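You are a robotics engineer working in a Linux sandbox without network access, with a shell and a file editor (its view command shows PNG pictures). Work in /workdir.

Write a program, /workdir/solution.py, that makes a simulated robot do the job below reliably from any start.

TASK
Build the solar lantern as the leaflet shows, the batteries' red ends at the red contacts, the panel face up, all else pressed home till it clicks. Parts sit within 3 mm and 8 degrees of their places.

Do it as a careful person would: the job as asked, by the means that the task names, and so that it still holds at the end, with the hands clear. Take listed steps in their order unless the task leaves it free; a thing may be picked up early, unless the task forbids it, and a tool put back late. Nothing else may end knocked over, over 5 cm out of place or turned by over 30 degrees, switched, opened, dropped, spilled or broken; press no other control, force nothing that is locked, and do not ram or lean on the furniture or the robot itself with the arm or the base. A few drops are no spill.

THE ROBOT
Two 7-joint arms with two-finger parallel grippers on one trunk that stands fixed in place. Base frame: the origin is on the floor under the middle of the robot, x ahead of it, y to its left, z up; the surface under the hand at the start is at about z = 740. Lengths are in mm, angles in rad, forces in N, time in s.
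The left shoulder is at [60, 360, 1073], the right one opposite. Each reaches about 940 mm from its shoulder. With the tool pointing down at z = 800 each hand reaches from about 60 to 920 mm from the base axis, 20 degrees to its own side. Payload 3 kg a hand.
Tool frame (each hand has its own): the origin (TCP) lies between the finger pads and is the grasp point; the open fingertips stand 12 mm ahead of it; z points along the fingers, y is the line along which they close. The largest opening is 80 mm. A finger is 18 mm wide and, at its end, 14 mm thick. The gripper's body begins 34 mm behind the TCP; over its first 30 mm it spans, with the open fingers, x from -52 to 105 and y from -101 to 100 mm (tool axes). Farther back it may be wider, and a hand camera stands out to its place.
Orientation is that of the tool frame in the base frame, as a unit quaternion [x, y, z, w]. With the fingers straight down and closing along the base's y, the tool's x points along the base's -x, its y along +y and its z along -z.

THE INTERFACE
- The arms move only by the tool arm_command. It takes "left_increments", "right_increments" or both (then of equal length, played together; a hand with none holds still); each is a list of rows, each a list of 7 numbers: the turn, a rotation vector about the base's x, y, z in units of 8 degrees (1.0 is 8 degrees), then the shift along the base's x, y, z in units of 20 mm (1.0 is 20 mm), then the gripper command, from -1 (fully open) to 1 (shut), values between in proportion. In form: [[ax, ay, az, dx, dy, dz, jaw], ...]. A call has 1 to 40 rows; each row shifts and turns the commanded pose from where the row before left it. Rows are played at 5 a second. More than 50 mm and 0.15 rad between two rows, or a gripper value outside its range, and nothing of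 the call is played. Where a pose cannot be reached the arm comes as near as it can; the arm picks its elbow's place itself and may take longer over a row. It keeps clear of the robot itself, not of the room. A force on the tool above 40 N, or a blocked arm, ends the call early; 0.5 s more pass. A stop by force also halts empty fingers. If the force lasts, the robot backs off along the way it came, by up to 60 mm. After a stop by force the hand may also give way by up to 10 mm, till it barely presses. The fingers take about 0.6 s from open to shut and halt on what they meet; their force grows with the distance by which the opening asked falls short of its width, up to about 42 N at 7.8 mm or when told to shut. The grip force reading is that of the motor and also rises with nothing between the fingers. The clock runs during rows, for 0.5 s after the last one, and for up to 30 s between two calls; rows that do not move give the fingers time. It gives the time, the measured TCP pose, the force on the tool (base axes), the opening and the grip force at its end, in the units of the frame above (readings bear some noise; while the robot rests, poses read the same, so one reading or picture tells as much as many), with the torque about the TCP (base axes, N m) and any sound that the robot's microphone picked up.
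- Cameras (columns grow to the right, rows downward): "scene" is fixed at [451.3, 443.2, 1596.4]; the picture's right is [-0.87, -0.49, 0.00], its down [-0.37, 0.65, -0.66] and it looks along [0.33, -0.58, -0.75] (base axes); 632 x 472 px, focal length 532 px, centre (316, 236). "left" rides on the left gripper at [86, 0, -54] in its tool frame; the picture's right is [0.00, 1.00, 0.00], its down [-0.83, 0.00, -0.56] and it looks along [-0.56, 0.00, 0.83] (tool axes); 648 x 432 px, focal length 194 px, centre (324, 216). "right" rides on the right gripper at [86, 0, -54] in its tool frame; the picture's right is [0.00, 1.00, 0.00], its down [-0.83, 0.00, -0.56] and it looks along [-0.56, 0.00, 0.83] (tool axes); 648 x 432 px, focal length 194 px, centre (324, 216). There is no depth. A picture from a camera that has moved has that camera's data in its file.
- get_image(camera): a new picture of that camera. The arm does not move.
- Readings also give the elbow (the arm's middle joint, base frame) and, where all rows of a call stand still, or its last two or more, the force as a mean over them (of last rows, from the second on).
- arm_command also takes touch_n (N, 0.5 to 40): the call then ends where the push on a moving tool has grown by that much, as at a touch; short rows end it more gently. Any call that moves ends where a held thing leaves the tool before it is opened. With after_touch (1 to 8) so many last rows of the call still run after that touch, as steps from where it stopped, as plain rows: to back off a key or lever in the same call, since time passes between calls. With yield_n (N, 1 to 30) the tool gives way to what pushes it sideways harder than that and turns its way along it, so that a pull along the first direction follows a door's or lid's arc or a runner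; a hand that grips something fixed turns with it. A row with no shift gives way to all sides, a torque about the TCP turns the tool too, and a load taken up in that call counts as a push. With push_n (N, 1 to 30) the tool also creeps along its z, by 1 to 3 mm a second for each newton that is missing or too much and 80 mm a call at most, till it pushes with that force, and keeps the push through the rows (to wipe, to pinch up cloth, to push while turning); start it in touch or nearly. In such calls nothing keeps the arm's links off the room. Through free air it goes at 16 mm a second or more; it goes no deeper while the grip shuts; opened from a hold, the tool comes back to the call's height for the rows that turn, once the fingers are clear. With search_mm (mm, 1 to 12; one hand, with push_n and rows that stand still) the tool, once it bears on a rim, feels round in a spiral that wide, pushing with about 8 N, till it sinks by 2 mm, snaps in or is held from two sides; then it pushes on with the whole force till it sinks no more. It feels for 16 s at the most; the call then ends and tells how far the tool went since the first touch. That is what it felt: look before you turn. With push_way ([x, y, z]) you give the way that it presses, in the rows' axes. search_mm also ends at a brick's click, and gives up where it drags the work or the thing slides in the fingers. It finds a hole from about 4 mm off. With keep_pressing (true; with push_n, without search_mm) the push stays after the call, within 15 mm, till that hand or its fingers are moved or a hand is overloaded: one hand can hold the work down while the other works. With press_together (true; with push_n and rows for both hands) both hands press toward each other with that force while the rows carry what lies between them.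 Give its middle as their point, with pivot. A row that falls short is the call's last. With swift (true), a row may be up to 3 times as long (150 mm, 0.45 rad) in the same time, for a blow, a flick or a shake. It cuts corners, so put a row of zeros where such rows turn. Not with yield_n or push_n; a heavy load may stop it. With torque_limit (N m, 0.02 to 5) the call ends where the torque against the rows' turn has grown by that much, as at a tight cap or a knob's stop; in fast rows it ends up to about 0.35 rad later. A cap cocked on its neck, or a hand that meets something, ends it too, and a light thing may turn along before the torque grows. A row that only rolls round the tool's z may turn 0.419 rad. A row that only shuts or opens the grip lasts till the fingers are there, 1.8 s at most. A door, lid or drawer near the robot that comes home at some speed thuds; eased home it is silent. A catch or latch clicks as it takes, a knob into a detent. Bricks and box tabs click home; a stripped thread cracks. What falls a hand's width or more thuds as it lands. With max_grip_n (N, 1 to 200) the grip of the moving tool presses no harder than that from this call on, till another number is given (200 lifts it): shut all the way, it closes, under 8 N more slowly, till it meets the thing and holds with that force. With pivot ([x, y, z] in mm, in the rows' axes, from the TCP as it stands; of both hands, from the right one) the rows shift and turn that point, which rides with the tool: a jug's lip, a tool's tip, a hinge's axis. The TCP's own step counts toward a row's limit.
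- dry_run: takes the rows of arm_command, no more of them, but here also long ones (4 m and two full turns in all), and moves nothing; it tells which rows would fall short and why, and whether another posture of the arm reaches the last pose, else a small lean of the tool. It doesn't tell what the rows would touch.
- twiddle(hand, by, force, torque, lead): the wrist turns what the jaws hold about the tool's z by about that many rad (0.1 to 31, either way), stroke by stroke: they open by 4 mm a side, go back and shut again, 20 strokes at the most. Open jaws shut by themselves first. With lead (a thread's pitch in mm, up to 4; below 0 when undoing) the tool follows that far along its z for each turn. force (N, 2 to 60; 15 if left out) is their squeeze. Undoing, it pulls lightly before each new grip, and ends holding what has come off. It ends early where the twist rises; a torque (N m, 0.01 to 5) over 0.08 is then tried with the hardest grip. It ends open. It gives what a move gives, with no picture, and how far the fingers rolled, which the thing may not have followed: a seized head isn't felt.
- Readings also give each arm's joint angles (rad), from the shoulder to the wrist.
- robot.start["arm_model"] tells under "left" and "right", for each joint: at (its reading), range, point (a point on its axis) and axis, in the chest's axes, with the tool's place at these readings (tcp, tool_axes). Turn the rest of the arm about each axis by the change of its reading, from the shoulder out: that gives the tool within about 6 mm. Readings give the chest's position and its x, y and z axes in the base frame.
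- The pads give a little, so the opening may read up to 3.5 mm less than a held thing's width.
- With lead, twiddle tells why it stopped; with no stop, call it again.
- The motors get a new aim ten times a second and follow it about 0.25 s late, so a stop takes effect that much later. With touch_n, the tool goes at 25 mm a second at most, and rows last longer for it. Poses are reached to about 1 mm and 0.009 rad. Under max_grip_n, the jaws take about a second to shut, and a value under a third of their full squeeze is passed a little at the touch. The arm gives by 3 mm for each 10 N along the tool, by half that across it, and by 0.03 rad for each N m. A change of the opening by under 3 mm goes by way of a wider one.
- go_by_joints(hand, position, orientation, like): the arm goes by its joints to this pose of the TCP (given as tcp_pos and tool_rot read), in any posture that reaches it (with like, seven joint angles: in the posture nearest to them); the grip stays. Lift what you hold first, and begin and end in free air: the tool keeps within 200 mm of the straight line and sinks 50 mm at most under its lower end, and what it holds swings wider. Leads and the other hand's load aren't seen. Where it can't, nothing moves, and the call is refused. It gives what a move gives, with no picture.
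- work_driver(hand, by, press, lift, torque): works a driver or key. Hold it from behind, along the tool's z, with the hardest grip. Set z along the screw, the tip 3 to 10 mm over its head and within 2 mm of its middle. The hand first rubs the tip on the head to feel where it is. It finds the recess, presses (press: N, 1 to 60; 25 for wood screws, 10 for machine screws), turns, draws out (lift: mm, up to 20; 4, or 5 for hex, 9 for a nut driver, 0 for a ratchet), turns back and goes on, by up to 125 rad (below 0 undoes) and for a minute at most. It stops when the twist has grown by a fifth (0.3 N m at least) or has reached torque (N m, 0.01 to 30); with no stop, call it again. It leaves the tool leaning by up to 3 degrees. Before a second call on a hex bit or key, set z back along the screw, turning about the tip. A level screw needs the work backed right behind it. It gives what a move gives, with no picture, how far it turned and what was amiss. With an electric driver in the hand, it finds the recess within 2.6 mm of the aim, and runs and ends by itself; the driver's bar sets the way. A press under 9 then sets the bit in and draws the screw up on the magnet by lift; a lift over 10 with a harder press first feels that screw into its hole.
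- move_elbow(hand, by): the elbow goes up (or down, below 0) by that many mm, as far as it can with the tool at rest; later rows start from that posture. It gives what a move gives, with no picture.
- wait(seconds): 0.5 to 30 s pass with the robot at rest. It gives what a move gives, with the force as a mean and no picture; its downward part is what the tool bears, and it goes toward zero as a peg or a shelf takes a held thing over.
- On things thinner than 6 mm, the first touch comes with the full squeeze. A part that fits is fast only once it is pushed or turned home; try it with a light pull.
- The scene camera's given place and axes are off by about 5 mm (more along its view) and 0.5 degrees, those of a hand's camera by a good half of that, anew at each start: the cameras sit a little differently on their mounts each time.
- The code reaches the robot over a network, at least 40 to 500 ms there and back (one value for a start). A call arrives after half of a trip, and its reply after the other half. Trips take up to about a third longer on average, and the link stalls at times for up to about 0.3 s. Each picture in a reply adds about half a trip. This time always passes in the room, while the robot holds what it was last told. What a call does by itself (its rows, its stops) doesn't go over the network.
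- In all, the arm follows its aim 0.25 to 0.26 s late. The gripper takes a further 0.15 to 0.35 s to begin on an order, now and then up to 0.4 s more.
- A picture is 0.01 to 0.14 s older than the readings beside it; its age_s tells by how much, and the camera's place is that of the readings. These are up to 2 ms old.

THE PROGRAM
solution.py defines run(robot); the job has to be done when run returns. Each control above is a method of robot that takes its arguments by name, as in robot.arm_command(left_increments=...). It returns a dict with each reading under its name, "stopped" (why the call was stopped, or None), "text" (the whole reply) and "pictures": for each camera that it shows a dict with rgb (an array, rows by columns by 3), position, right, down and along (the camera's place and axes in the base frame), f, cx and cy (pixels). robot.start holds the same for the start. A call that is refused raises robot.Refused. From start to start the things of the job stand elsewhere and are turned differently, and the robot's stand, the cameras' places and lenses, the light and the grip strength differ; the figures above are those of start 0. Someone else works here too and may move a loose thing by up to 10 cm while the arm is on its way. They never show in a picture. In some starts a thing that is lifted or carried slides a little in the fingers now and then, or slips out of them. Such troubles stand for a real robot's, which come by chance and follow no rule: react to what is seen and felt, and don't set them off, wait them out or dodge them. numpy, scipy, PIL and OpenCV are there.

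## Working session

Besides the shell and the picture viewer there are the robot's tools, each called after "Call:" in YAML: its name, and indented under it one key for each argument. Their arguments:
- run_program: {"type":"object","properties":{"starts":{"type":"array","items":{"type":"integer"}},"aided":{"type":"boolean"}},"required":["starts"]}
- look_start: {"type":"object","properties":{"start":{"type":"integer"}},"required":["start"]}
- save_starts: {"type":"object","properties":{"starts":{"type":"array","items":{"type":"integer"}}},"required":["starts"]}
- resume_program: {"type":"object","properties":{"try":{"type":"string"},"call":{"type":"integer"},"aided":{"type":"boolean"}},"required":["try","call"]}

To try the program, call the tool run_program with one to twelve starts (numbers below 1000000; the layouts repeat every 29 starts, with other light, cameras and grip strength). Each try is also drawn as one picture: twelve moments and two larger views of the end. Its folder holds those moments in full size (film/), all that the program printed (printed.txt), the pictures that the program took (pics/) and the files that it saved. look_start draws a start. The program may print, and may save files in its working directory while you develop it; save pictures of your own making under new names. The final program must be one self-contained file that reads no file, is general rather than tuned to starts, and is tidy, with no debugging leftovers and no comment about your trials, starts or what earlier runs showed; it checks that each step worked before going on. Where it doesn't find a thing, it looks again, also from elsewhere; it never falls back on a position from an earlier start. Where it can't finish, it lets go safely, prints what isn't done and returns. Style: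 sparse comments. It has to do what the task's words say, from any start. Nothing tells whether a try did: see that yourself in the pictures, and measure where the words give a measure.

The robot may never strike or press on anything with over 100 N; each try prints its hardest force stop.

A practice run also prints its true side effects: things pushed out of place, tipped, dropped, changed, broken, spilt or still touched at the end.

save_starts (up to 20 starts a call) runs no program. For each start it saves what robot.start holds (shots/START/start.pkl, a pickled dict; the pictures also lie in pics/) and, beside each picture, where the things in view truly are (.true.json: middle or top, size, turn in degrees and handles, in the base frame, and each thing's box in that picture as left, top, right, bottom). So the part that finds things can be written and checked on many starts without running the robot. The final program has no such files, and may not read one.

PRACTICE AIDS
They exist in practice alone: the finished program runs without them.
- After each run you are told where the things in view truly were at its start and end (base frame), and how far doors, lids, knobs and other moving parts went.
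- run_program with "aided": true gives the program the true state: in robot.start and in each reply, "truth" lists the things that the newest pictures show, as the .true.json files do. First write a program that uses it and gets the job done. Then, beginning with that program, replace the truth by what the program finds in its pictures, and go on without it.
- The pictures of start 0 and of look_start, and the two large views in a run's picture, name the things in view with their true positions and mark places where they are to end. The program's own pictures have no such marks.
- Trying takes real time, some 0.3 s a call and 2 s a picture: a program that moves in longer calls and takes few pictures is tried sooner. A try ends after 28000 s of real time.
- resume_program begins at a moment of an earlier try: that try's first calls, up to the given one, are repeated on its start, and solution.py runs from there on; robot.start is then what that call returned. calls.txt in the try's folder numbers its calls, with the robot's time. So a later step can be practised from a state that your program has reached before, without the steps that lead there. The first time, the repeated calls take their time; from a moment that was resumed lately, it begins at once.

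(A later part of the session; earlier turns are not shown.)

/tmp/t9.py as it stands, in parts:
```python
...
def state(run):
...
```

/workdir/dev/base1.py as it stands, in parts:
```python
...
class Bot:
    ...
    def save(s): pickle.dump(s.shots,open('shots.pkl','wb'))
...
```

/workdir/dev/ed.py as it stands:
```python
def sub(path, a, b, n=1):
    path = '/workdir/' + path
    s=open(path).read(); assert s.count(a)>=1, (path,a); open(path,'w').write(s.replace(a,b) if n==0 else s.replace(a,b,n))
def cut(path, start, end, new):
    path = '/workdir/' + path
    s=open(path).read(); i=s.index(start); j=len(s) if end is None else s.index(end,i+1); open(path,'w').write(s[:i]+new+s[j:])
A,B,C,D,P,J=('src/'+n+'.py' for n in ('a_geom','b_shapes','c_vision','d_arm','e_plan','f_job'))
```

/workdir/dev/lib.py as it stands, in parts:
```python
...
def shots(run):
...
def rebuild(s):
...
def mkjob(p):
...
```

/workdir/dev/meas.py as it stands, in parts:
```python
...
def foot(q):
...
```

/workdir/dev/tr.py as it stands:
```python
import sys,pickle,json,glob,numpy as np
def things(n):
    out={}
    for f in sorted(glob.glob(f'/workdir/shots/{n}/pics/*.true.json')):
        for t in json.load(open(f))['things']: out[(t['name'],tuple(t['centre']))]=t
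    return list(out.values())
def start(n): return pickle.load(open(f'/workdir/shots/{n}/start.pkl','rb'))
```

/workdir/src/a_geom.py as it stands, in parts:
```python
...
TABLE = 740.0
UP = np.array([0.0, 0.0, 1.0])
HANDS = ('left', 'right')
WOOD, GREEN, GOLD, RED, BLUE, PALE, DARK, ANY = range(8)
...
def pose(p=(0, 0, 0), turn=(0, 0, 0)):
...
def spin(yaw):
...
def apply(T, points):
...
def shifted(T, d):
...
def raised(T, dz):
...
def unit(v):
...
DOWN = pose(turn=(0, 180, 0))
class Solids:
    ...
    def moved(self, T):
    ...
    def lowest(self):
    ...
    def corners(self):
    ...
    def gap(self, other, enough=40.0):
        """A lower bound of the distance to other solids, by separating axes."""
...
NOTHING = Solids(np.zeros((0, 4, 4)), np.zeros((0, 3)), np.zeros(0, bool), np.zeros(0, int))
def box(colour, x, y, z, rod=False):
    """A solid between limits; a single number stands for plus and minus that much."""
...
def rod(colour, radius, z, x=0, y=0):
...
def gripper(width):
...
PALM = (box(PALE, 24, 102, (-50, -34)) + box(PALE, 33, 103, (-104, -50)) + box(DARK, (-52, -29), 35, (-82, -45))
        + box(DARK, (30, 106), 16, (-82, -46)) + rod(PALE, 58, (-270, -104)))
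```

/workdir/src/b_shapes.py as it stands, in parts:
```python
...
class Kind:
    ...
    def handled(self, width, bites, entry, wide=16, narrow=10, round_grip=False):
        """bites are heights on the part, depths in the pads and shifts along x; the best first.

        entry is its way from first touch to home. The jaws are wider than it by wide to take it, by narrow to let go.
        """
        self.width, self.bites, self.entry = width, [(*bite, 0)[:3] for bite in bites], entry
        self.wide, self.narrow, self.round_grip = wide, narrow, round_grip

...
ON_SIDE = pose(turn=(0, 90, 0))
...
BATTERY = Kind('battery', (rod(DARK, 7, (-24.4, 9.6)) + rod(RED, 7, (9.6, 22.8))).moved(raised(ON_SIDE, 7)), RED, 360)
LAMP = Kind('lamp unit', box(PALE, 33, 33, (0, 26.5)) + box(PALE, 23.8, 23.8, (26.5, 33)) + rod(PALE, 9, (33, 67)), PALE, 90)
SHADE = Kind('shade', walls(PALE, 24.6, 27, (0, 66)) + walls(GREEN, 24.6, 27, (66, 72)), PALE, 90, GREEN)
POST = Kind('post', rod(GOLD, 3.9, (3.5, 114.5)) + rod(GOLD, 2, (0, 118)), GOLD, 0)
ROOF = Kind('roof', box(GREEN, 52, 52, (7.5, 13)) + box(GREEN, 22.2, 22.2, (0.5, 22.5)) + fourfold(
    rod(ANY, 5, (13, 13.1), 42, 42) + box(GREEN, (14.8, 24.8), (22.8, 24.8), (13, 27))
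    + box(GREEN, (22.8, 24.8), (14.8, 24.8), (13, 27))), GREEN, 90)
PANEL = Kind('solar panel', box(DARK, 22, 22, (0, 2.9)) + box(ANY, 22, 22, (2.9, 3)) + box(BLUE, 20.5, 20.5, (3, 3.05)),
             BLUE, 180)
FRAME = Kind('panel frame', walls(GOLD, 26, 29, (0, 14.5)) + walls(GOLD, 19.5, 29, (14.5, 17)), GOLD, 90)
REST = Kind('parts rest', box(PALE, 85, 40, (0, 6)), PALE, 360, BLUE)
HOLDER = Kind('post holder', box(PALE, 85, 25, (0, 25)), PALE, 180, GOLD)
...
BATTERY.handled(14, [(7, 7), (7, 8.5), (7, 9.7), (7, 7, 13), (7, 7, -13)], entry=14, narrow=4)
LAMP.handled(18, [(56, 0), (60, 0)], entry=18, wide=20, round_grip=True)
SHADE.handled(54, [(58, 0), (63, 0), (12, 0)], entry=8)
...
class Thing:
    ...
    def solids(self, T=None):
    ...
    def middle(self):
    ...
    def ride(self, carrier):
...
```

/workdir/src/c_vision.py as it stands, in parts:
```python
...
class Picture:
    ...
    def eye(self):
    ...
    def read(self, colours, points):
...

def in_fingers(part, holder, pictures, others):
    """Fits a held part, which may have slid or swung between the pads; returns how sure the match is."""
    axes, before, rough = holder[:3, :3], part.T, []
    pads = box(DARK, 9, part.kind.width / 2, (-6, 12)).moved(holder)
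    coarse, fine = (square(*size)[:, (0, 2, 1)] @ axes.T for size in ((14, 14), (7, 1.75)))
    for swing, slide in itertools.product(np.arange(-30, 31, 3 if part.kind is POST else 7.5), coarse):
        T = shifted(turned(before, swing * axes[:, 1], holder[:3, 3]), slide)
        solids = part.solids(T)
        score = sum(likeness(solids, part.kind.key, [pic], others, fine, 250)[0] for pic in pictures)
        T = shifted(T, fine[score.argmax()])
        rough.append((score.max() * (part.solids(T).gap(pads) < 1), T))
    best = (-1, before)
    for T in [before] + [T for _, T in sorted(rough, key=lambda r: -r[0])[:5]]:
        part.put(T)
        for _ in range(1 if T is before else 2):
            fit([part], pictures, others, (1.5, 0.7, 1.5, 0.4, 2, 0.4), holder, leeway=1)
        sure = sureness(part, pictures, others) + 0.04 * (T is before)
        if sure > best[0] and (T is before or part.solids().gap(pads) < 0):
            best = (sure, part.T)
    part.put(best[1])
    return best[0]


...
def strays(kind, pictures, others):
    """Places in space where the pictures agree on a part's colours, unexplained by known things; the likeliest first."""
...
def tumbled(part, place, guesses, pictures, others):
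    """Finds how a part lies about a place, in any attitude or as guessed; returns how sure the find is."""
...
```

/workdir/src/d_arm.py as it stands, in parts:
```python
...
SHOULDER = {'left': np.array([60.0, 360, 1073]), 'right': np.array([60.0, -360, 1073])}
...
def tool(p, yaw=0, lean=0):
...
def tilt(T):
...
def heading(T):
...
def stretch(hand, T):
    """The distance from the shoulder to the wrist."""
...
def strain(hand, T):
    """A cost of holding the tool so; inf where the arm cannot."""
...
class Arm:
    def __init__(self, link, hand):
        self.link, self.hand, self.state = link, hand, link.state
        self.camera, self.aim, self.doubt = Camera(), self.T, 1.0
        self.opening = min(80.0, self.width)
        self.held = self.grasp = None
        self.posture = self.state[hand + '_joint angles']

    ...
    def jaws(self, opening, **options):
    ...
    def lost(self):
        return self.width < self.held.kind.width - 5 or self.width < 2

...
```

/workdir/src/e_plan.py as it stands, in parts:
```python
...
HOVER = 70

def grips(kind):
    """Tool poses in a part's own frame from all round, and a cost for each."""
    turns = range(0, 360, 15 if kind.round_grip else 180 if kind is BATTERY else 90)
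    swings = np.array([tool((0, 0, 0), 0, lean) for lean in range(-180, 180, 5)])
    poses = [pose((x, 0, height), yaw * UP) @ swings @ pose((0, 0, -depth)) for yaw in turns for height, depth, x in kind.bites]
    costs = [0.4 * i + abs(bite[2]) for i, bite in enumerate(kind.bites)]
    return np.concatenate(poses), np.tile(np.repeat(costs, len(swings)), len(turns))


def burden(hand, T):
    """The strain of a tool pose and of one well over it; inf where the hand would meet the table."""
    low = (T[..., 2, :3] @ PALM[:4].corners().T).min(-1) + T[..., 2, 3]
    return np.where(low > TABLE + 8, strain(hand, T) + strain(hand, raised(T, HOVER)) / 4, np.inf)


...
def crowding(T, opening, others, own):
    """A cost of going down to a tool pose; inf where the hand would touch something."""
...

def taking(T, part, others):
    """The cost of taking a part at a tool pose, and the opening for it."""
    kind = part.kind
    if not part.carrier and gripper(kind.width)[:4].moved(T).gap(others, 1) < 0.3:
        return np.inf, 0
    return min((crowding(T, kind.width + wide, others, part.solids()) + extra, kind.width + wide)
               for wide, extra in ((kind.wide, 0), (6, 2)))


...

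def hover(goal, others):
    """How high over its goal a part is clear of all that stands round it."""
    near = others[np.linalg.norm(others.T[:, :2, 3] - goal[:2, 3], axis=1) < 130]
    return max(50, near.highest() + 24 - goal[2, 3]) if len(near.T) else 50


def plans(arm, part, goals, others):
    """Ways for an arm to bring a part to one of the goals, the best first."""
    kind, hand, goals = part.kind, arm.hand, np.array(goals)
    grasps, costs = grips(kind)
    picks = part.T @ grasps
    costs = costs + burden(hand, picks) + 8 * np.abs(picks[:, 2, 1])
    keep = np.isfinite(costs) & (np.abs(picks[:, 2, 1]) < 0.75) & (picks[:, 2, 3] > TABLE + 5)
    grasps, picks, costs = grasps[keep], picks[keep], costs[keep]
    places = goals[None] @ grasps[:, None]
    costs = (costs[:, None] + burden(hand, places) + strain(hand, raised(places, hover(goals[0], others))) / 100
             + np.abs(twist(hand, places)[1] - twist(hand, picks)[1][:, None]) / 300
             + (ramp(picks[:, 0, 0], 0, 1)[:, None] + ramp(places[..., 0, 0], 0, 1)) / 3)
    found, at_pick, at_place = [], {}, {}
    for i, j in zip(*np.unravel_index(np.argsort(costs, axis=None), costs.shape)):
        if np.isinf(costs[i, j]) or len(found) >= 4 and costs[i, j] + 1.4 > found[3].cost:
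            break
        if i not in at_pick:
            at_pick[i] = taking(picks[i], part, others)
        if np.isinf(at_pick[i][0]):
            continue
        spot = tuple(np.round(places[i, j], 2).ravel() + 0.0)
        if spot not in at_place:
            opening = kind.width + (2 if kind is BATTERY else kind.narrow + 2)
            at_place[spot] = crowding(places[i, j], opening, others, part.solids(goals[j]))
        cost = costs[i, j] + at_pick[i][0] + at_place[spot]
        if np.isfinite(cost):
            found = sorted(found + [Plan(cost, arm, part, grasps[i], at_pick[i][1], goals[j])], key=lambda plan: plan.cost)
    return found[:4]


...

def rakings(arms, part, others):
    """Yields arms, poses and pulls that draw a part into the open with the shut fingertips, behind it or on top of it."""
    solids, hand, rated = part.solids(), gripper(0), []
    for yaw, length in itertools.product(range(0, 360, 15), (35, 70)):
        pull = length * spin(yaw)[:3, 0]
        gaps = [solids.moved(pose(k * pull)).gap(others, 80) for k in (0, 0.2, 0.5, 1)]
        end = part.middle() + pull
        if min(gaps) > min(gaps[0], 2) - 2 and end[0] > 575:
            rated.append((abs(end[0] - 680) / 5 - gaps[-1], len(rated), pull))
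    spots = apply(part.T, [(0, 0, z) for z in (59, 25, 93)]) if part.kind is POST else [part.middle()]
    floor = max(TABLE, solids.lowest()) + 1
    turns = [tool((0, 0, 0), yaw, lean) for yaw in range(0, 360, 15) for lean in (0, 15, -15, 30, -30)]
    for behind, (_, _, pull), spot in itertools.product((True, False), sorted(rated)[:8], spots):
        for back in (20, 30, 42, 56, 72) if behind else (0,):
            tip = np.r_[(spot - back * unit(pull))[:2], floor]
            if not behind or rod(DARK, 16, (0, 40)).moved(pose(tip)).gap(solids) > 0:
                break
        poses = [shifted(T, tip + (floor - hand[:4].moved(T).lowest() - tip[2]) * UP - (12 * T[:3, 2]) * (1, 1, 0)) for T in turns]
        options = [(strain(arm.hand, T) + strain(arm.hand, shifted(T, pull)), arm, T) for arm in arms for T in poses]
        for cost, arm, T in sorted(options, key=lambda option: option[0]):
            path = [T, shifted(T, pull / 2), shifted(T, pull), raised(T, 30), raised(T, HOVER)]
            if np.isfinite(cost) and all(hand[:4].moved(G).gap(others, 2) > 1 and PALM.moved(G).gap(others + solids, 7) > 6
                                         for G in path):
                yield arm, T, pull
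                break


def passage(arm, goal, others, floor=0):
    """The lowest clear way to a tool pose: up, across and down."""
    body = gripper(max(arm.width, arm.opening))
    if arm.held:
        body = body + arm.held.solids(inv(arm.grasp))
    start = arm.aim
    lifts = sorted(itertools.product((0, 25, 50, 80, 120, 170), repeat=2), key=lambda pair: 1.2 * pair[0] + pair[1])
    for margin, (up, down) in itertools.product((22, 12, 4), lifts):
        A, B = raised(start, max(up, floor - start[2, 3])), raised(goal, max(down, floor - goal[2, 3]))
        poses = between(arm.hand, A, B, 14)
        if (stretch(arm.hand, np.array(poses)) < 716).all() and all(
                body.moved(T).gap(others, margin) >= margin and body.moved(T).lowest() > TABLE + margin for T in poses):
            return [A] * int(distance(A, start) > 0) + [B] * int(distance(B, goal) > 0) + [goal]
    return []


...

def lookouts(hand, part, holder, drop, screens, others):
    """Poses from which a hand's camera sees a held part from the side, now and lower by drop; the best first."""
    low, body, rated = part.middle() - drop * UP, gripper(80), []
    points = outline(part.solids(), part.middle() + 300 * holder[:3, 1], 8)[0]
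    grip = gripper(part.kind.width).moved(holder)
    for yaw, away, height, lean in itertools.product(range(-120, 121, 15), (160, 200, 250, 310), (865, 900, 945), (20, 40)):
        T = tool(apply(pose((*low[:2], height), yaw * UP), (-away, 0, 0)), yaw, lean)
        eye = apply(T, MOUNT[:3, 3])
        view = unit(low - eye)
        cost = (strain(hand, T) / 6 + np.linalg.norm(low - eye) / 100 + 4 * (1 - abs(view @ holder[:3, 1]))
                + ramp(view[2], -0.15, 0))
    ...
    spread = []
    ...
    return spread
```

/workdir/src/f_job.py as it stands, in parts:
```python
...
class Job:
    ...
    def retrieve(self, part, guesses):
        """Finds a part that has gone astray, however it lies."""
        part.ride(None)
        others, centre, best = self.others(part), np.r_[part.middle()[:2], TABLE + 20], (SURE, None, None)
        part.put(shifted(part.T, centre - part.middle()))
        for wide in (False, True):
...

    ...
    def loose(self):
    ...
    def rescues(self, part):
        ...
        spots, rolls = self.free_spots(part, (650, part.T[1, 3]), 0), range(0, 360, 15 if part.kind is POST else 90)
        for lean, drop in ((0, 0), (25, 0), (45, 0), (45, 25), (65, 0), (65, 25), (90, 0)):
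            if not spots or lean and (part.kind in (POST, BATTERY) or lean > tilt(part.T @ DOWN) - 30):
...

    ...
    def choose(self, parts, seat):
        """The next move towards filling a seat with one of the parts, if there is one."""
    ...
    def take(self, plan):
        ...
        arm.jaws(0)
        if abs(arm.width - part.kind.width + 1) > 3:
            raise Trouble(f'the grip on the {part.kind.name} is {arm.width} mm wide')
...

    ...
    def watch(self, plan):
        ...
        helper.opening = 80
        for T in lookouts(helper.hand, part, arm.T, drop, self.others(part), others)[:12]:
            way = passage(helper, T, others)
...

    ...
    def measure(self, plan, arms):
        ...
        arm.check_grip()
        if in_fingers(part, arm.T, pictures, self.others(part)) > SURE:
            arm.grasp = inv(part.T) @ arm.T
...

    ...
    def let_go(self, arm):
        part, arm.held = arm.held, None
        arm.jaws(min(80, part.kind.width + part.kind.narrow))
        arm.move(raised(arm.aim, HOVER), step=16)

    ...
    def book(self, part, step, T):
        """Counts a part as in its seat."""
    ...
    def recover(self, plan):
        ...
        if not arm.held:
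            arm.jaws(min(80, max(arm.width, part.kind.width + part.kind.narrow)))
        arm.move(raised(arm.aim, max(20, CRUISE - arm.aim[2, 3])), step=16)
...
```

```bash
cd /workdir && export OMP_NUM_THREADS=1 && cat > /tmp/t10.py <<'E'
__name__='x'
exec(open('/tmp/t9.py').read())
import pickle
for run in ('029_start20','029_start22'):
    p,job=state(run); part=[t for t in job.loose() if t.kind is LAMP][0]
    P=[rebuild(s) for s in shots(run)[-4:]]; tumbled(part,strays(LAMP,P,job.others(part))[0],[],P,job.others(part)); pickle.dump(part.T,open(f'/tmp/{run}.pk','wb'))
    others=job.others(part); print(run,part.T[:3,2],apply(part.T,(0,0,58)),part.solids().lowest())
    for hand in HANDS:
        G,c=grips(LAMP); picks=part.T@G; ok=np.isfinite(burden(hand,picks))&(np.abs(picks[:,2,1])<.75)&(picks[:,2,3]>TABLE+5)
        good=[i for i in np.nonzero(ok)[0] if np.isfinite(taking(picks[i],part,others)[0])]
        alone=[i for i in np.nonzero(ok)[0] if np.isfinite(taking(picks[i],part,NOTHING)[0])]
        print(hand,ok.sum(),len(good),len(alone))
    for i in np.nonzero((np.abs(picks[:,2,1])<.12)&(tilt(picks)<60))[0][:24:2]:
        T=picks[i]; h=gripper(24).moved(T); print('  ',round(tilt(T)),T[:3,3],T[:3,2],'tips',round(h[:4].lowest()-TABLE,1),round(h[:4].gap(part.solids()),1),'palm',round(h[4:].gap(part.solids()),1),round(h[4:].lowest()-TABLE))
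E
python3 /tmp/t10.py
```

```text
029_start20 [-0.25  0.83 -0.49] [743.46  93.25 753.36] 739.8654864047767
left 52 0 0
right 32 0 0
   59 [743.96  91.58 754.34] [ 0.24 -0.82 -0.51] tips 0.4 3.0 palm 20.7 -8
   49 [743.96  91.58 754.34] [ 0.21 -0.73 -0.65] tips -0.4 3.0 palm 19.4 4
   39 [743.96  91.58 754.34] [ 0.18 -0.61 -0.77] tips -0.8 3.0 palm 12.0 16
   29 [743.96  91.58 754.34] [ 0.14 -0.47 -0.87] tips -0.6 3.0 palm 5.5 28
   19 [743.96  91.58 754.34] [ 0.09 -0.32 -0.94] tips -0.1 3.0 palm -0.7 38
   9 [743.96  91.58 754.34] [ 0.04 -0.16 -0.99] tips 0.9 3.0 palm -7.6 44
   1 [743.96  91.58 754.34] [-0.01  0.01 -1.  ] tips 2.1 -2.5 palm -15.0 48
   11 [743.96  91.58 754.34] [-0.06  0.18 -0.98] tips 0.8 -6.9 palm -21.0 40
   21 [743.96  91.58 754.34] [-0.11  0.34 -0.94] tips -0.2 -9.8 palm -24.2 20
   31 [743.96  91.58 754.34] [-0.15  0.49 -0.86] tips -0.7 -11.7 palm -25.8 0
   41 [743.96  91.58 754.34] [-0.19  0.62 -0.76] tips -0.7 -11.8 palm -25.7 -20
   51 [743.96  91.58 754.34] [-0.22  0.74 -0.63] tips -0.3 -11.8 palm -23.9 -39
029_start22 [ 0.25  0.83 -0.49] [786.31  77.88 753.66] 740.4084222823619
left 90 0 0
right 4 0 0
   59 [785.81  76.22 754.64] [-0.25 -0.82 -0.51] tips 0.8 3.0 palm 20.7 -7
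   49 [785.81  76.22 754.64] [-0.22 -0.73 -0.65] tips -0.0 3.0 palm 19.4 4
   39 [785.81  76.22 754.64] [-0.18 -0.61 -0.77] tips -0.4 3.0 palm 12.0 16
   29 [785.81  76.22 754.64] [-0.14 -0.47 -0.87] tips -0.2 3.0 palm 5.5 28
   19 [785.81  76.22 754.64] [-0.1  -0.32 -0.94] tips 0.3 3.0 palm -0.7 39
   9 [785.81  76.22 754.64] [-0.05 -0.16 -0.99] tips 1.3 3.0 palm -7.6 44
   1 [785.81  76.22 754.64] [ 0.    0.01 -1.  ] tips 2.5 -2.5 palm -15.0 48
   11 [785.81  76.22 754.64] [ 0.05  0.17 -0.98] tips 1.2 -6.9 palm -21.0 40
   21 [785.81  76.22 754.64] [ 0.1   0.34 -0.94] tips 0.2 -9.8 palm -24.2 21
   31 [785.81  76.22 754.64] [ 0.15  0.49 -0.86] tips -0.3 -11.7 palm -25.8 0
   41 [785.81  76.22 754.64] [ 0.19  0.62 -0.76] tips -0.3 -11.8 palm -25.7 -19
   51 [785.81  76.22 754.64] [ 0.22  0.74 -0.64] tips 0.1 -11.8 palm -23.9 -38
```

```bash
cd /workdir && export OMP_NUM_THREADS=1 && cat > /tmp/e.py <<'E'
exec(open('/workdir/dev/ed.py').read())
sub(B,"[(56, 0), (60, 0)]","[(56, 0), (60, 0), (56, 4)]")
cut(P,"def rakings(","def passage(",'''def pulls(part, others):
    """Slides that take a part farther into the open and into easy reach; the best first."""
    tall = others[others.T[:, 2, 3] > TABLE + 35]

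    def plight(pull):
        solids, end = part.solids(shifted(part.T, pull)), part.middle() + pull
        far = min(stretch(hand, tool(end)) for hand in HANDS)
        return max(0, far - 660) + max(0, 620 - end[0]) - solids.gap(tall, 110) - solids.gap(others, 25)

    rated, now = [], plight(np.zeros(3))
    for yaw, length in itertools.product(range(0, 360, 15), (35, 70, 110)):
        pull = length * spin(yaw)[:3, 0]
        gaps = [part.solids(shifted(part.T, k * pull)).gap(others, 3) for k in (0, 0.1, 0.25, 0.5, 0.75, 1)]
        if min(gaps) > min(gaps[0], 2) - 2 and plight(pull) < now - 8:
            rated.append((plight(pull), len(rated), pull))
    return [pull for _, _, pull in sorted(rated)]


def rakings(arms, part, others):
    """Yields arms, poses and pulls for raking a part out with the shut fingertips, behind it or on top of it."""
    solids, hand = part.solids(), gripper(0)
    half = np.ptp(part.kind.solids.corners(), axis=0) / 2
    spots = [part.middle()] + [part.middle() + k * half[i] * part.T[:3, i] for k in (0.45, -0.45, 0.85, -0.85)
                               for i in range(3) if half[i] > 15 and abs(part.T[2, i]) < 0.5]
    floor = max(TABLE, solids.lowest()) + 1
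    turns = [tool((0, 0, 0), yaw, lean) @ pose((0, 0, -12)) for yaw in range(0, 360, 15) for lean in (0, 15, -15, 30, -30, 45)]
    turns = np.array([raised(T, -hand[:4].moved(T).lowest()) for T in turns])
    choices = itertools.product(enumerate(pulls(part, others)), enumerate(spots), (True, False))
    for (_, pull), (_, spot), behind in sorted(choices, key=lambda c: c[0][0] + 2 * c[1][0] - 8 * c[2]):
        tips = [np.r_[(spot - back * unit(pull))[:2], floor] for back in (20, 30, 42, 56, 72) * behind]
        tips = [tip for tip in tips if rod(DARK, 15, (0, 40)).moved(pose(tip)).gap(solids) > 0]
        if behind and not tips:
            continue
        poses = shifted(turns, tips[0] if behind else np.r_[spot[:2], floor])
        costs = np.array([strain(arm.hand, poses) + strain(arm.hand, shifted(poses, pull)) for arm in arms])
        for i in np.argsort(costs.min(0))[:np.isfinite(costs.min(0)).sum()]:
            T = poses[i]
            path = T, shifted(T, pull / 2), shifted(T, pull), raised(T, 30), raised(T, HOVER)
            if all(PALM.moved(G).gap(others, 7) > 6 and hand[:4].moved(G).gap(others, 2) > 1 for G in path) and (
                    PALM.moved(T).lowest() > TABLE + 6 and PALM.moved(T).gap(solids) > 3):
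                yield arms[costs[:, i].argmin()], T, pull
                break


''')
E
python3 /tmp/e.py; cat > dev/mc.py <<'E'
"""offline: can the planner get a fallen part home? usage: mc.py kind n [seed]"""
exec(open('/workdir/dev/lib.py').read())
import copy
RUNS=['028_start1','028_start2','028_start7','028_start13','028_start14','028_start15','027_start11','027_start12']
def states(kind):
    out=[]
    for run in RUNS:
        for s in shots(run):
            if 'carry' in s['tag'] and any(h and n==kind.name for n,T,c,h in s['things']): out.append(s)
    return out
def attitude(kind,rng):
    if kind is POST: return ON_SIDE
    if kind is BATTERY: return np.eye(4)
    opts={LAMP:[0,120,90],SHADE:[0,90,180]}.get(kind,[0,0,180])
    return pose(turn=(0,rng.choice(opts),0))
kind=globals()[sys.argv[1]]; rng=np.random.default_rng(int(sys.argv[3]) if len(sys.argv)>3 else 0); SS=states(kind); wins=0
for n in range(int(sys.argv[2])):
    s=SS[rng.integers(len(SS))]; p=rebuild(s); job=mkjob(p); part=p.held
    if kind is POST:
        job.steps=sorted([st for st in job.steps if st[0] is POST],key=lambda st:-(job.foot.T@st[1])[0,3])
        for t in [t for t in job.loose() if t.kind is POST and t is not part]: job.book(t,job.steps[0],job.foot.T@job.steps[0][1])
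    src={POST:HOLDER,BATTERY:REST,PANEL:REST}.get(kind); src=[t for t in p.things if t.kind is src][0].T[:3,3] if src else np.array({LAMP:(810,50,0),SHADE:(820,170,0),ROOF:(660,-260,0),FRAME:(680,-390,0)}[kind])
    others=job.others(part)
    while 1:
        T=spin(rng.uniform(0,360))@attitude(kind,rng); k=rng.uniform(0,1); c=k*src+(1-k)*job.foot.T[:3,3]+rng.normal(0,55,3)
        T=shifted(T,c-part.solids(T).T[:,:3,3].mean(0)); T=raised(T,TABLE-part.solids(T).lowest()); part.T=T
        if part.solids().gap(others)>0 and 560<c[0]<915: break
    if kind in (POST,BATTERY) and rng.random()<.5:
        d=np.cross(UP,T[:3,2 if kind is POST else 0])*rng.choice([-1,1])
        for _ in range(int(rng.uniform(0,120))):
            if part.solids(shifted(part.T,d)).gap(others)<0 or not 560<part.middle()[0]<915: break
            part.T=shifted(part.T,d)
    log=f'{n} {(part.middle()-job.foot.T[:3,3])[:2].round()} x{part.middle()[0]:.0f} tilt {tilt(part.T@DOWN):.0f} gap {part.solids().gap(others,99):.0f}:'; t0=time.time(); ok=False
    for it in range(7):
        pl=job.choose([part],job.steps[0][1])
        if pl and pl.seat is not None: log+=f' DIRECT({tilt(pl.origin@pl.grasp):.0f}>{tilt(pl.goal@pl.grasp):.0f})'; ok=True; break
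        if pl:
            th=pl.part; t=tilt(pl.goal@DOWN); log+=f' relay({th.kind.name[:4]},{t:.0f})'; th.T=pl.goal
            if th.kind is not POST and t>5:
                T=spin(heading(pl.goal@DOWN))@(np.eye(4) if t<{SHADE:35,LAMP:55}.get(th.kind,80) else ON_SIDE if th.kind is SHADE else pose(turn=(0,120 if th.kind is LAMP else 180*(t>88),0)))
                T=shifted(T,th.middle()-th.solids(T).T[:,:3,3].mean(0)); th.T=raised(T,TABLE-th.solids(T).lowest())
            continue
        r=next(rakings(job.arms,part,job.others(part)),None)
        if not r: log+=' STUCK'; break
        log+=f' rake{r[2][:2].round()}'; part.T=shifted(part.T,r[2])
    wins+=ok
    print(log,f'{time.time()-t0:.0f}s',flush=True)
print(kind.name,wins,'of',sys.argv[2])
E
(timeout 560 python3 dev/mc.py POST 24 > /tmp/o1 2>&1 &  (timeout 280 python3 dev/mc.py LAMP 12; timeout 280 python3 dev/mc.py PANEL 12) > /tmp/o2 2>&1; wait); cat /tmp/o1 /tmp/o2 | sed 's/  */ /g'
```

```text
0 [ 87. -101.] x811 tilt 90 gap 8: rake[-35. 0.] rake[ -0. -35.] DIRECT(0>90) 8s
1 [ 42. -75.] x786 tilt 90 gap 11: rake[-35. -61.] DIRECT(0>90) 5s
2 [ -43. -160.] x751 tilt 90 gap 36: DIRECT(0>90) 0s
3 [ 191. -145.] x915 tilt 90 gap 33: STUCK 3s
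4 [ 10. -199.] x753 tilt 90 gap 16: DIRECT(0>90) 0s
5 [ 15. 112.] x758 tilt 90 gap 1: DIRECT(0>90) 0s
6 [ 43. -114.] x750 tilt 90 gap 6: DIRECT(0>90) 0s
7 [ 73. -113.] x797 tilt 90 gap 1: rake[-95. -55.] relay(roof,0) DIRECT(0>90) 6s
8 [ 72. -153.] x779 tilt 90 gap 1: relay(post,90) DIRECT(0>90) 19s
9 [119. -60.] x821 tilt 90 gap 21: STUCK 8s
10 [-44. -73.] x716 tilt 90 gap 10: rake[ 18. -68.] DIRECT(0>90) 30s
11 [ 49. -54.] x809 tilt 90 gap 5: STUCK 6s
12 [84. 9.] x791 tilt 90 gap 1: STUCK 6s
13 [ -36. -239.] x737 tilt 90 gap 7: DIRECT(0>90) 0s
14 [ 148. -178.] x908 tilt 90 gap 46: STUCK 2s
15 [ 101. -117.] x875 tilt 90 gap 22: rake[ -9. -34.] STUCK 13s
16 [150. -67.] x909 tilt 90 gap 21: STUCK 2s
17 [ 142. -165.] x866 tilt 90 gap 11: STUCK 2s
18 [ 122. -149.] x825 tilt 90 gap 0: STUCK 4s
19 [ 85. -46.] x858 tilt 90 gap 4: STUCK 5s
20 [ 59. -142.] x783 tilt 90 gap 0: DIRECT(0>90) 0s
21 [ 57. -105.] x781 tilt 90 gap 6: STUCK 8s
22 [114. -65.] x821 tilt 90 gap 20: DIRECT(0>90) 0s
23 [ -27. -136.] x716 tilt 90 gap 14: relay(roof,0) DIRECT(0>90) 6s
post 13 of 24
0 [ 29. 122.] x754 tilt 0 gap 25: DIRECT(5>5) 0s
1 [ 14. 106.] x787 tilt 120 gap 22: STUCK 7s
2 [94. 80.] x818 tilt 0 gap 25: DIRECT(15>15) 0s
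3 [ -3. 137.] x770 tilt 0 gap 35: DIRECT(10>10) 0s
4 [ 48. 160.] x842 tilt 120 gap 39: rake[-68. 18.] rake[ -0. -35.] rake[ -9. -34.] rake[-61. -35.] STUCK 9s
5 [128. 220.] x835 tilt 120 gap 27: STUCK 4s
6 [52. 84.] x795 tilt 90 gap 10: DIRECT(30>60) 6s
7 [ 95. -89.] x820 tilt 90 gap 21: relay(lamp,25) DIRECT(0>0) 3s
8 [116. 161.] x822 tilt 90 gap 98: DIRECT(16>85) 1s
9 [100. 44.] x803 tilt 0 gap 0: DIRECT(10>10) 0s
10 [81. 49.] x783 tilt 120 gap 8: STUCK 2s
11 [97. 57.] x802 tilt 0 gap 7: DIRECT(10>10) 0s
lamp unit 8 of 12
0 [43. 99.] x766 tilt 180 gap 5: rake[-28. 106.] STUCK 2s
1 [ 52. 210.] x811 tilt 0 gap 53: relay(sola,0) DIRECT(0>0) 5s
2 [86. 21.] x793 tilt 0 gap 6: STUCK 7s
3 [ 85. -21.] x787 tilt 180 gap 10: STUCK 4s
4 [ 29. 126.] x735 tilt 0 gap 45: rake[-28. 106.] relay(sola,0) DIRECT(0>0) 11s
5 [-29. 273.] x765 tilt 180 gap 18: STUCK 0s
6 [-110. -78.] x634 tilt 0 gap 43: DIRECT(0>0) 0s
7 [-30. 130.] x713 tilt 0 gap 17: relay(sola,0) DIRECT(0>0) 8s
8 [ 21. 168.] x779 tilt 180 gap 17: rake[ 0. 110.] STUCK 1s
9 [-101. 79.] x694 tilt 180 gap 27: rake[-61. -35.] rake[-17. 30.] STUCK 1s
10 [ -6. 189.] x766 tilt 180 gap 4: rake[ 0. 110.] rake[ 9. 34.] STUCK 1s
11 [ 59. 131.] x767 tilt 0 gap 10: relay(sola,0) DIRECT(0>0) 5s
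solar panel 5 of 12
```

```bash
cd /workdir && export OMP_NUM_THREADS=1 && cat > /tmp/e.py <<'E'
exec(open('/workdir/dev/ed.py').read())
sub(B,'''        """bites are heights on the part, depths in the pads and shifts along x; the best first.
''','''        """bites are heights on the part, depths in the pads and perhaps a shift along x and another width; the best first.
''')
sub(B,"[(*bite, 0)[:3] for bite in bites]","[bite + (0, width)[len(bite) - 2:] for bite in bites]")
sub(B,"[(56, 0), (60, 0), (56, 4)], entry=18","[(56, 0), (60, 0), (56, 4), (13, 14, 0, 66), (13, 24, 0, 66)], entry=18")
cut(P,"def grips(kind):","def burden(",'''def grips(kind):
    """Tool poses in a part's own frame from all round, with a cost and the part's width for each."""
    turns = range(0, 360, 15 if kind.round_grip else 180 if kind is BATTERY else 90)
    swings = np.array([tool((0, 0, 0), 0, lean) for lean in range(-180, 180, 5)])
    bites = [(pose((x, 0, height), yaw * UP) @ swings @ pose((0, 0, -depth)), 0.4 * i + 13 * (x != 0 or width != kind.width), width)
             for i, (height, depth, x, width) in enumerate(kind.bites) for yaw in turns if width == kind.width or yaw % 90 == 0]
    poses, costs, widths = zip(*bites)
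    return np.concatenate(poses), np.repeat(costs, len(swings)), np.repeat(widths, len(swings))


''')
cut(P,"def taking(","def hover(",'''def taking(T, width, part, others):
    """The cost of taking a part at a tool pose, and the opening for it."""
    if not part.carrier and gripper(width)[:4].moved(T).gap(others, 1) < 0.3:
        return np.inf, 0
    return min((crowding(T, opening, others, part.solids()) + extra, opening)
               for opening, extra in ((min(80, width + part.kind.wide), 0), (width + 6, 2)))


class Plan:
    def __init__(self, cost, arm, part, grasp, width, opening, goal):
        self.cost, self.arm, self.part, self.grasp, self.goal = cost, arm, part, grasp, goal
        self.width, self.opening, self.seat, self.origin = width, opening, None, part.T


''')
sub(P,"grasps, costs = grips(kind)","grasps, costs, widths = grips(kind)")
sub(P,"grasps, picks, costs = grasps[keep], picks[keep], costs[keep]","grasps, picks, costs, widths = grasps[keep], picks[keep], costs[keep], widths[keep]")
sub(P,"taking(picks[i], part, others)","taking(picks[i], widths[i], part, others)")
sub(P,"opening = kind.width + (2 if","opening = widths[i] + (2 if")
sub(P,"            found = sorted(found + [Plan(cost, arm, part, grasps[i], at_pick[i][1], goals[j])], key=lambda plan: plan.cost)",
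"            found.append(Plan(cost, arm, part, grasps[i], widths[i], at_pick[i][1], goals[j]))\n            found.sort(key=lambda plan: plan.cost)")
sub(P,"def lookouts(hand, part, holder, drop, screens, others):","def lookouts(hand, part, holder, width, drop, screens, others):")
sub(P,"grip = gripper(part.kind.width).moved(holder)","grip = gripper(width).moved(holder)")
sub(J,"lookouts(helper.hand, part, arm.T, drop,","lookouts(helper.hand, part, arm.T, arm.width, drop,")
sub(C,"def in_fingers(part, holder, pictures, others):","def in_fingers(part, holder, width, pictures, others):")
sub(C,"box(DARK, 9, part.kind.width / 2, (-6, 12))","box(DARK, 9, width / 2, (-6, 12))")
sub(J,"in_fingers(part, arm.T, pictures","in_fingers(part, arm.T, plan.width, pictures")
sub(J,"abs(arm.width - part.kind.width + 1) > 3","abs(arm.width - plan.width + 1) > 3")
sub(J,"        part.ride(None)\n        arm.held, arm.grasp, self.astray = part,","        part.ride(None)\n        arm.bite = plan.width\n        arm.held, arm.grasp, self.astray = part,")
sub(J,"arm.jaws(min(80, part.kind.width + part.kind.narrow))","arm.jaws(min(80, arm.bite + part.kind.narrow))")
sub(J,"max(arm.width, part.kind.width + part.kind.narrow)","max(arm.width, plan.width + part.kind.narrow)")
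sub(D,"self.held = self.grasp = None","self.held = self.grasp = self.bite = None")
sub(D,"self.width < self.held.kind.width - 5 or self.width < 2","self.width < max(2, self.bite - 5)")
sub(J,"(65, 0), (65, 25), (90, 0)):","(65, 0), (65, 25), (80, 45), (90, 0)):")
E
python3 /tmp/e.py; sed -i 's/^kind=globals/import os; exec(os.environ.get("X",""))\nkind=globals/' dev/mc.py
(X="PALM=PALM[:4]+rod(PALE,45,(-270,-104))" timeout 560 python3 dev/mc.py POST 24 > /tmp/o1 2>&1 &  (timeout 280 python3 dev/mc.py LAMP 12; timeout 280 python3 dev/mc.py PANEL 12) > /tmp/o2 2>&1; wait); cat /tmp/o1 /tmp/o2 | sed 's/  */ /g' | grep -E 'STUCK| of |tilt 1[28]0|Error|File'
```

```text
3 [ 191. -145.] x915 tilt 90 gap 33: STUCK 3s
9 [119. -60.] x821 tilt 90 gap 21: STUCK 9s
11 [ 49. -54.] x809 tilt 90 gap 5: STUCK 6s
12 [84. 9.] x791 tilt 90 gap 1: STUCK 6s
14 [ 148. -178.] x908 tilt 90 gap 46: STUCK 2s
15 [ 101. -117.] x875 tilt 90 gap 22: rake[ -9. -34.] STUCK 13s
16 [150. -67.] x909 tilt 90 gap 21: STUCK 2s
17 [ 142. -165.] x866 tilt 90 gap 11: STUCK 2s
18 [ 122. -149.] x825 tilt 90 gap 0: STUCK 4s
19 [ 85. -46.] x858 tilt 90 gap 4: STUCK 5s
21 [ 57. -105.] x781 tilt 90 gap 6: STUCK 9s
post 13 of 24
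1 [ 14. 106.] x787 tilt 120 gap 22: relay(lamp,25) DIRECT(0>0) 2s
4 [ 48. 160.] x842 tilt 120 gap 39: relay(lamp,65) relay(lamp,25) DIRECT(5>5) 3s
5 [128. 220.] x835 tilt 120 gap 27: STUCK 4s
10 [81. 49.] x783 tilt 120 gap 8: relay(lamp,25) DIRECT(0>0) 1s
lamp unit 11 of 12
0 [43. 99.] x766 tilt 180 gap 5: rake[-28. 106.] STUCK 2s
2 [86. 21.] x793 tilt 0 gap 6: STUCK 7s
3 [ 85. -21.] x787 tilt 180 gap 10: STUCK 4s
5 [-29. 273.] x765 tilt 180 gap 18: STUCK 0s
8 [ 21. 168.] x779 tilt 180 gap 17: rake[ 0. 110.] STUCK 1s
9 [-101. 79.] x694 tilt 180 gap 27: rake[-61. -35.] rake[-17. 30.] STUCK 2s
10 [ -6. 189.] x766 tilt 180 gap 4: rake[ 0. 110.] rake[ 9. 34.] STUCK 1s
solar panel 5 of 12
```

```bash
cd /workdir && export OMP_NUM_THREADS=1 && python3 - <<'E'
s=open('dev/mc.py').read()
s=s.replace("        if not r: log+=' STUCK'; break","""        if not r:
            log+=f' STUCK pulls {len(pulls(part,job.others(part)))}'; stuck.append((n,job,part)); break""")
s=s.replace("wins=0","wins=0; stuck=[]")
s+='''
ims=[]
for n,job,part in stuck[:12]:
    im=np.full((400,400,3),230,np.uint8); c=job.foot.T[:2,3]+(60,-50)
    S=job.others(); order=np.argsort(S.T[:,2,3])
    for i in order:
        q=S[[i]].corners()[:,:2]-c; uv=np.c_[200-q[:,1]*.8,200-q[:,0]*.8].astype(np.int32)
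        col={GREEN:(40,140,70),GOLD:(200,150,0),PALE:(170,170,180),DARK:(40,40,40),RED:(200,0,0),BLUE:(0,0,200)}.get(S.colour[i],(250,250,250))
        cv2.fillConvexPoly(im,cv2.convexHull(uv),col)
    q=part.solids().corners()[:,:2]-c; cv2.polylines(im,[cv2.convexHull(np.c_[200-q[:,1]*.8,200-q[:,0]*.8].astype(np.int32))],True,(255,0,255),2)
    for h in HANDS:
        q=SHOULDER[h][:2]-c; cv2.circle(im,(int(200-q[1]*.8),int(200-q[0]*.8)),int(790*.8),(0,150,255),1)
    cv2.putText(im,str(n),(5,20),0,.7,(0,0,0),2); ims.append(im)
while len(ims)%4: ims.append(0*ims[0])
from PIL import Image
if ims: Image.fromarray(np.vstack([np.hstack(ims[i:i+4]) for i in range(0,len(ims),4)])).save(f'/tmp/mc_{sys.argv[1]}.png')
'''
open('dev/mc.py','w').write(s)
E
timeout 560 python3 dev/mc.py POST 24 | grep STUCK | sed 's/  */ /g'
```

```text
3 [ 191. -145.] x915 tilt 90 gap 33: STUCK pulls 3 3s
9 [119. -60.] x821 tilt 90 gap 21: STUCK pulls 0 8s
11 [ 49. -54.] x809 tilt 90 gap 5: STUCK pulls 10 6s
12 [84. 9.] x791 tilt 90 gap 1: STUCK pulls 20 7s
14 [ 148. -178.] x908 tilt 90 gap 46: STUCK pulls 22 3s
15 [ 101. -117.] x875 tilt 90 gap 22: rake[ -9. -34.] STUCK pulls 0 14s
16 [150. -67.] x909 tilt 90 gap 21: STUCK pulls 24 2s
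17 [ 142. -165.] x866 tilt 90 gap 11: STUCK pulls 0 2s
18 [ 122. -149.] x825 tilt 90 gap 0: STUCK pulls 9 4s
19 [ 85. -46.] x858 tilt 90 gap 4: STUCK pulls 6 5s
21 [ 57. -105.] x781 tilt 90 gap 6: STUCK pulls 0 8s
```

View /tmp/mc_POST.png

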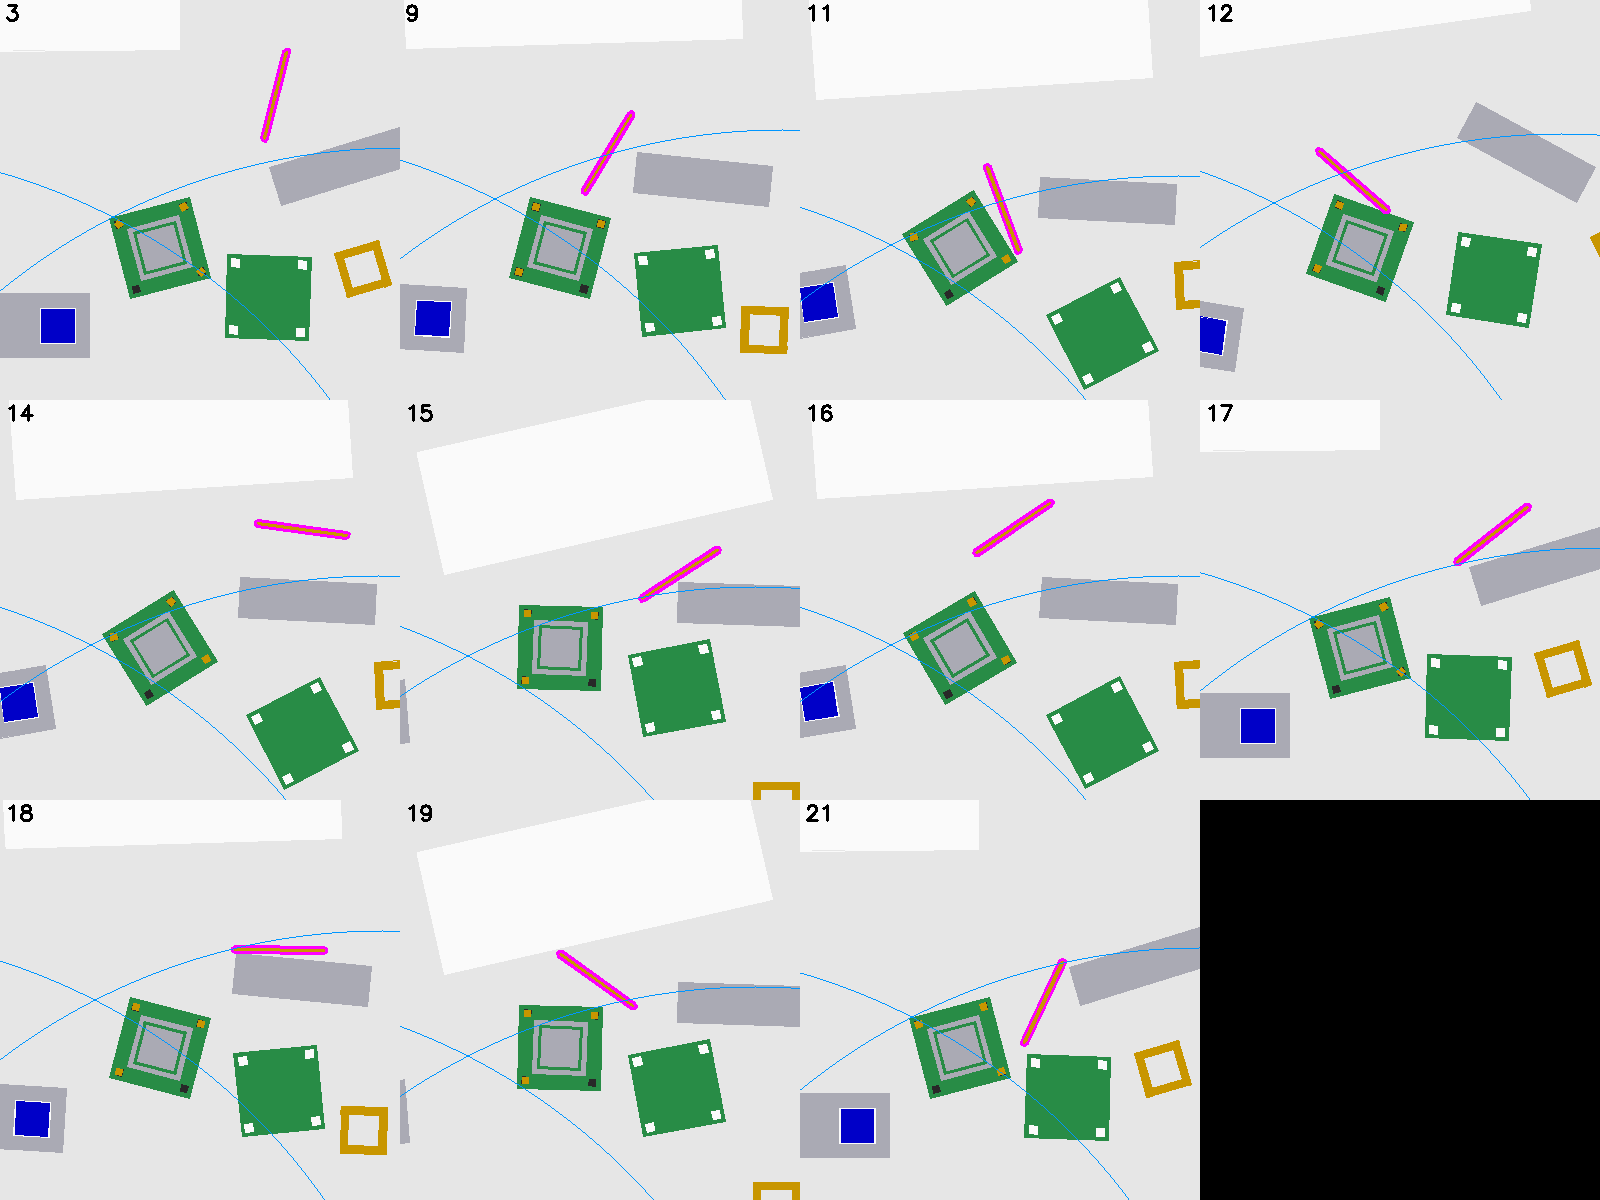

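```bash
cd /workdir; ls; wc -l src/*.py solution.py; cat build.sh; ls dev; ls runs | tail -8
```

```text
build.sh
dev
pics
runs
shots
solution.py
src
start0
   182 src/a_geom.py
   107 src/b_shapes.py
   427 src/c_vision.py
   182 src/d_arm.py
   209 src/e_plan.py
   604 src/f_job.py
  1706 solution.py
  3417 total
#!/bin/bash
cd /workdir
cat src/[a-y]_*.py > solution.py
if [ "$1" != final ]; then echo "_EXTRA = [n for n in ('approach', 'take', 'carry', 'insert', 'fill', 'deliver', 'thumb', 'rake', 'search', 'confirm', 'recover', 'put_back', 'fasten') if hasattr(Job, n)]" >> solution.py; cat dev/debug.py >> solution.py; [ -n "$1" ] && cat "$1" >> solution.py; fi
python3 -c "import solution" && wc -l solution.py
base0.py
base1.py
debug.py
ed.py
ex1.py
ex2.py
ex3.py
ex4.py
lib.py
mc.py
meas.py
pl.sh
sm.py
tr.py
view.py
x_a.py
x_align.py
x_base.py
x_drop.py
x_pop.py
x_pull.py
028_start2
028_start7
029_start16
029_start19
029_start20
029_start21
029_start22
029_start23
```

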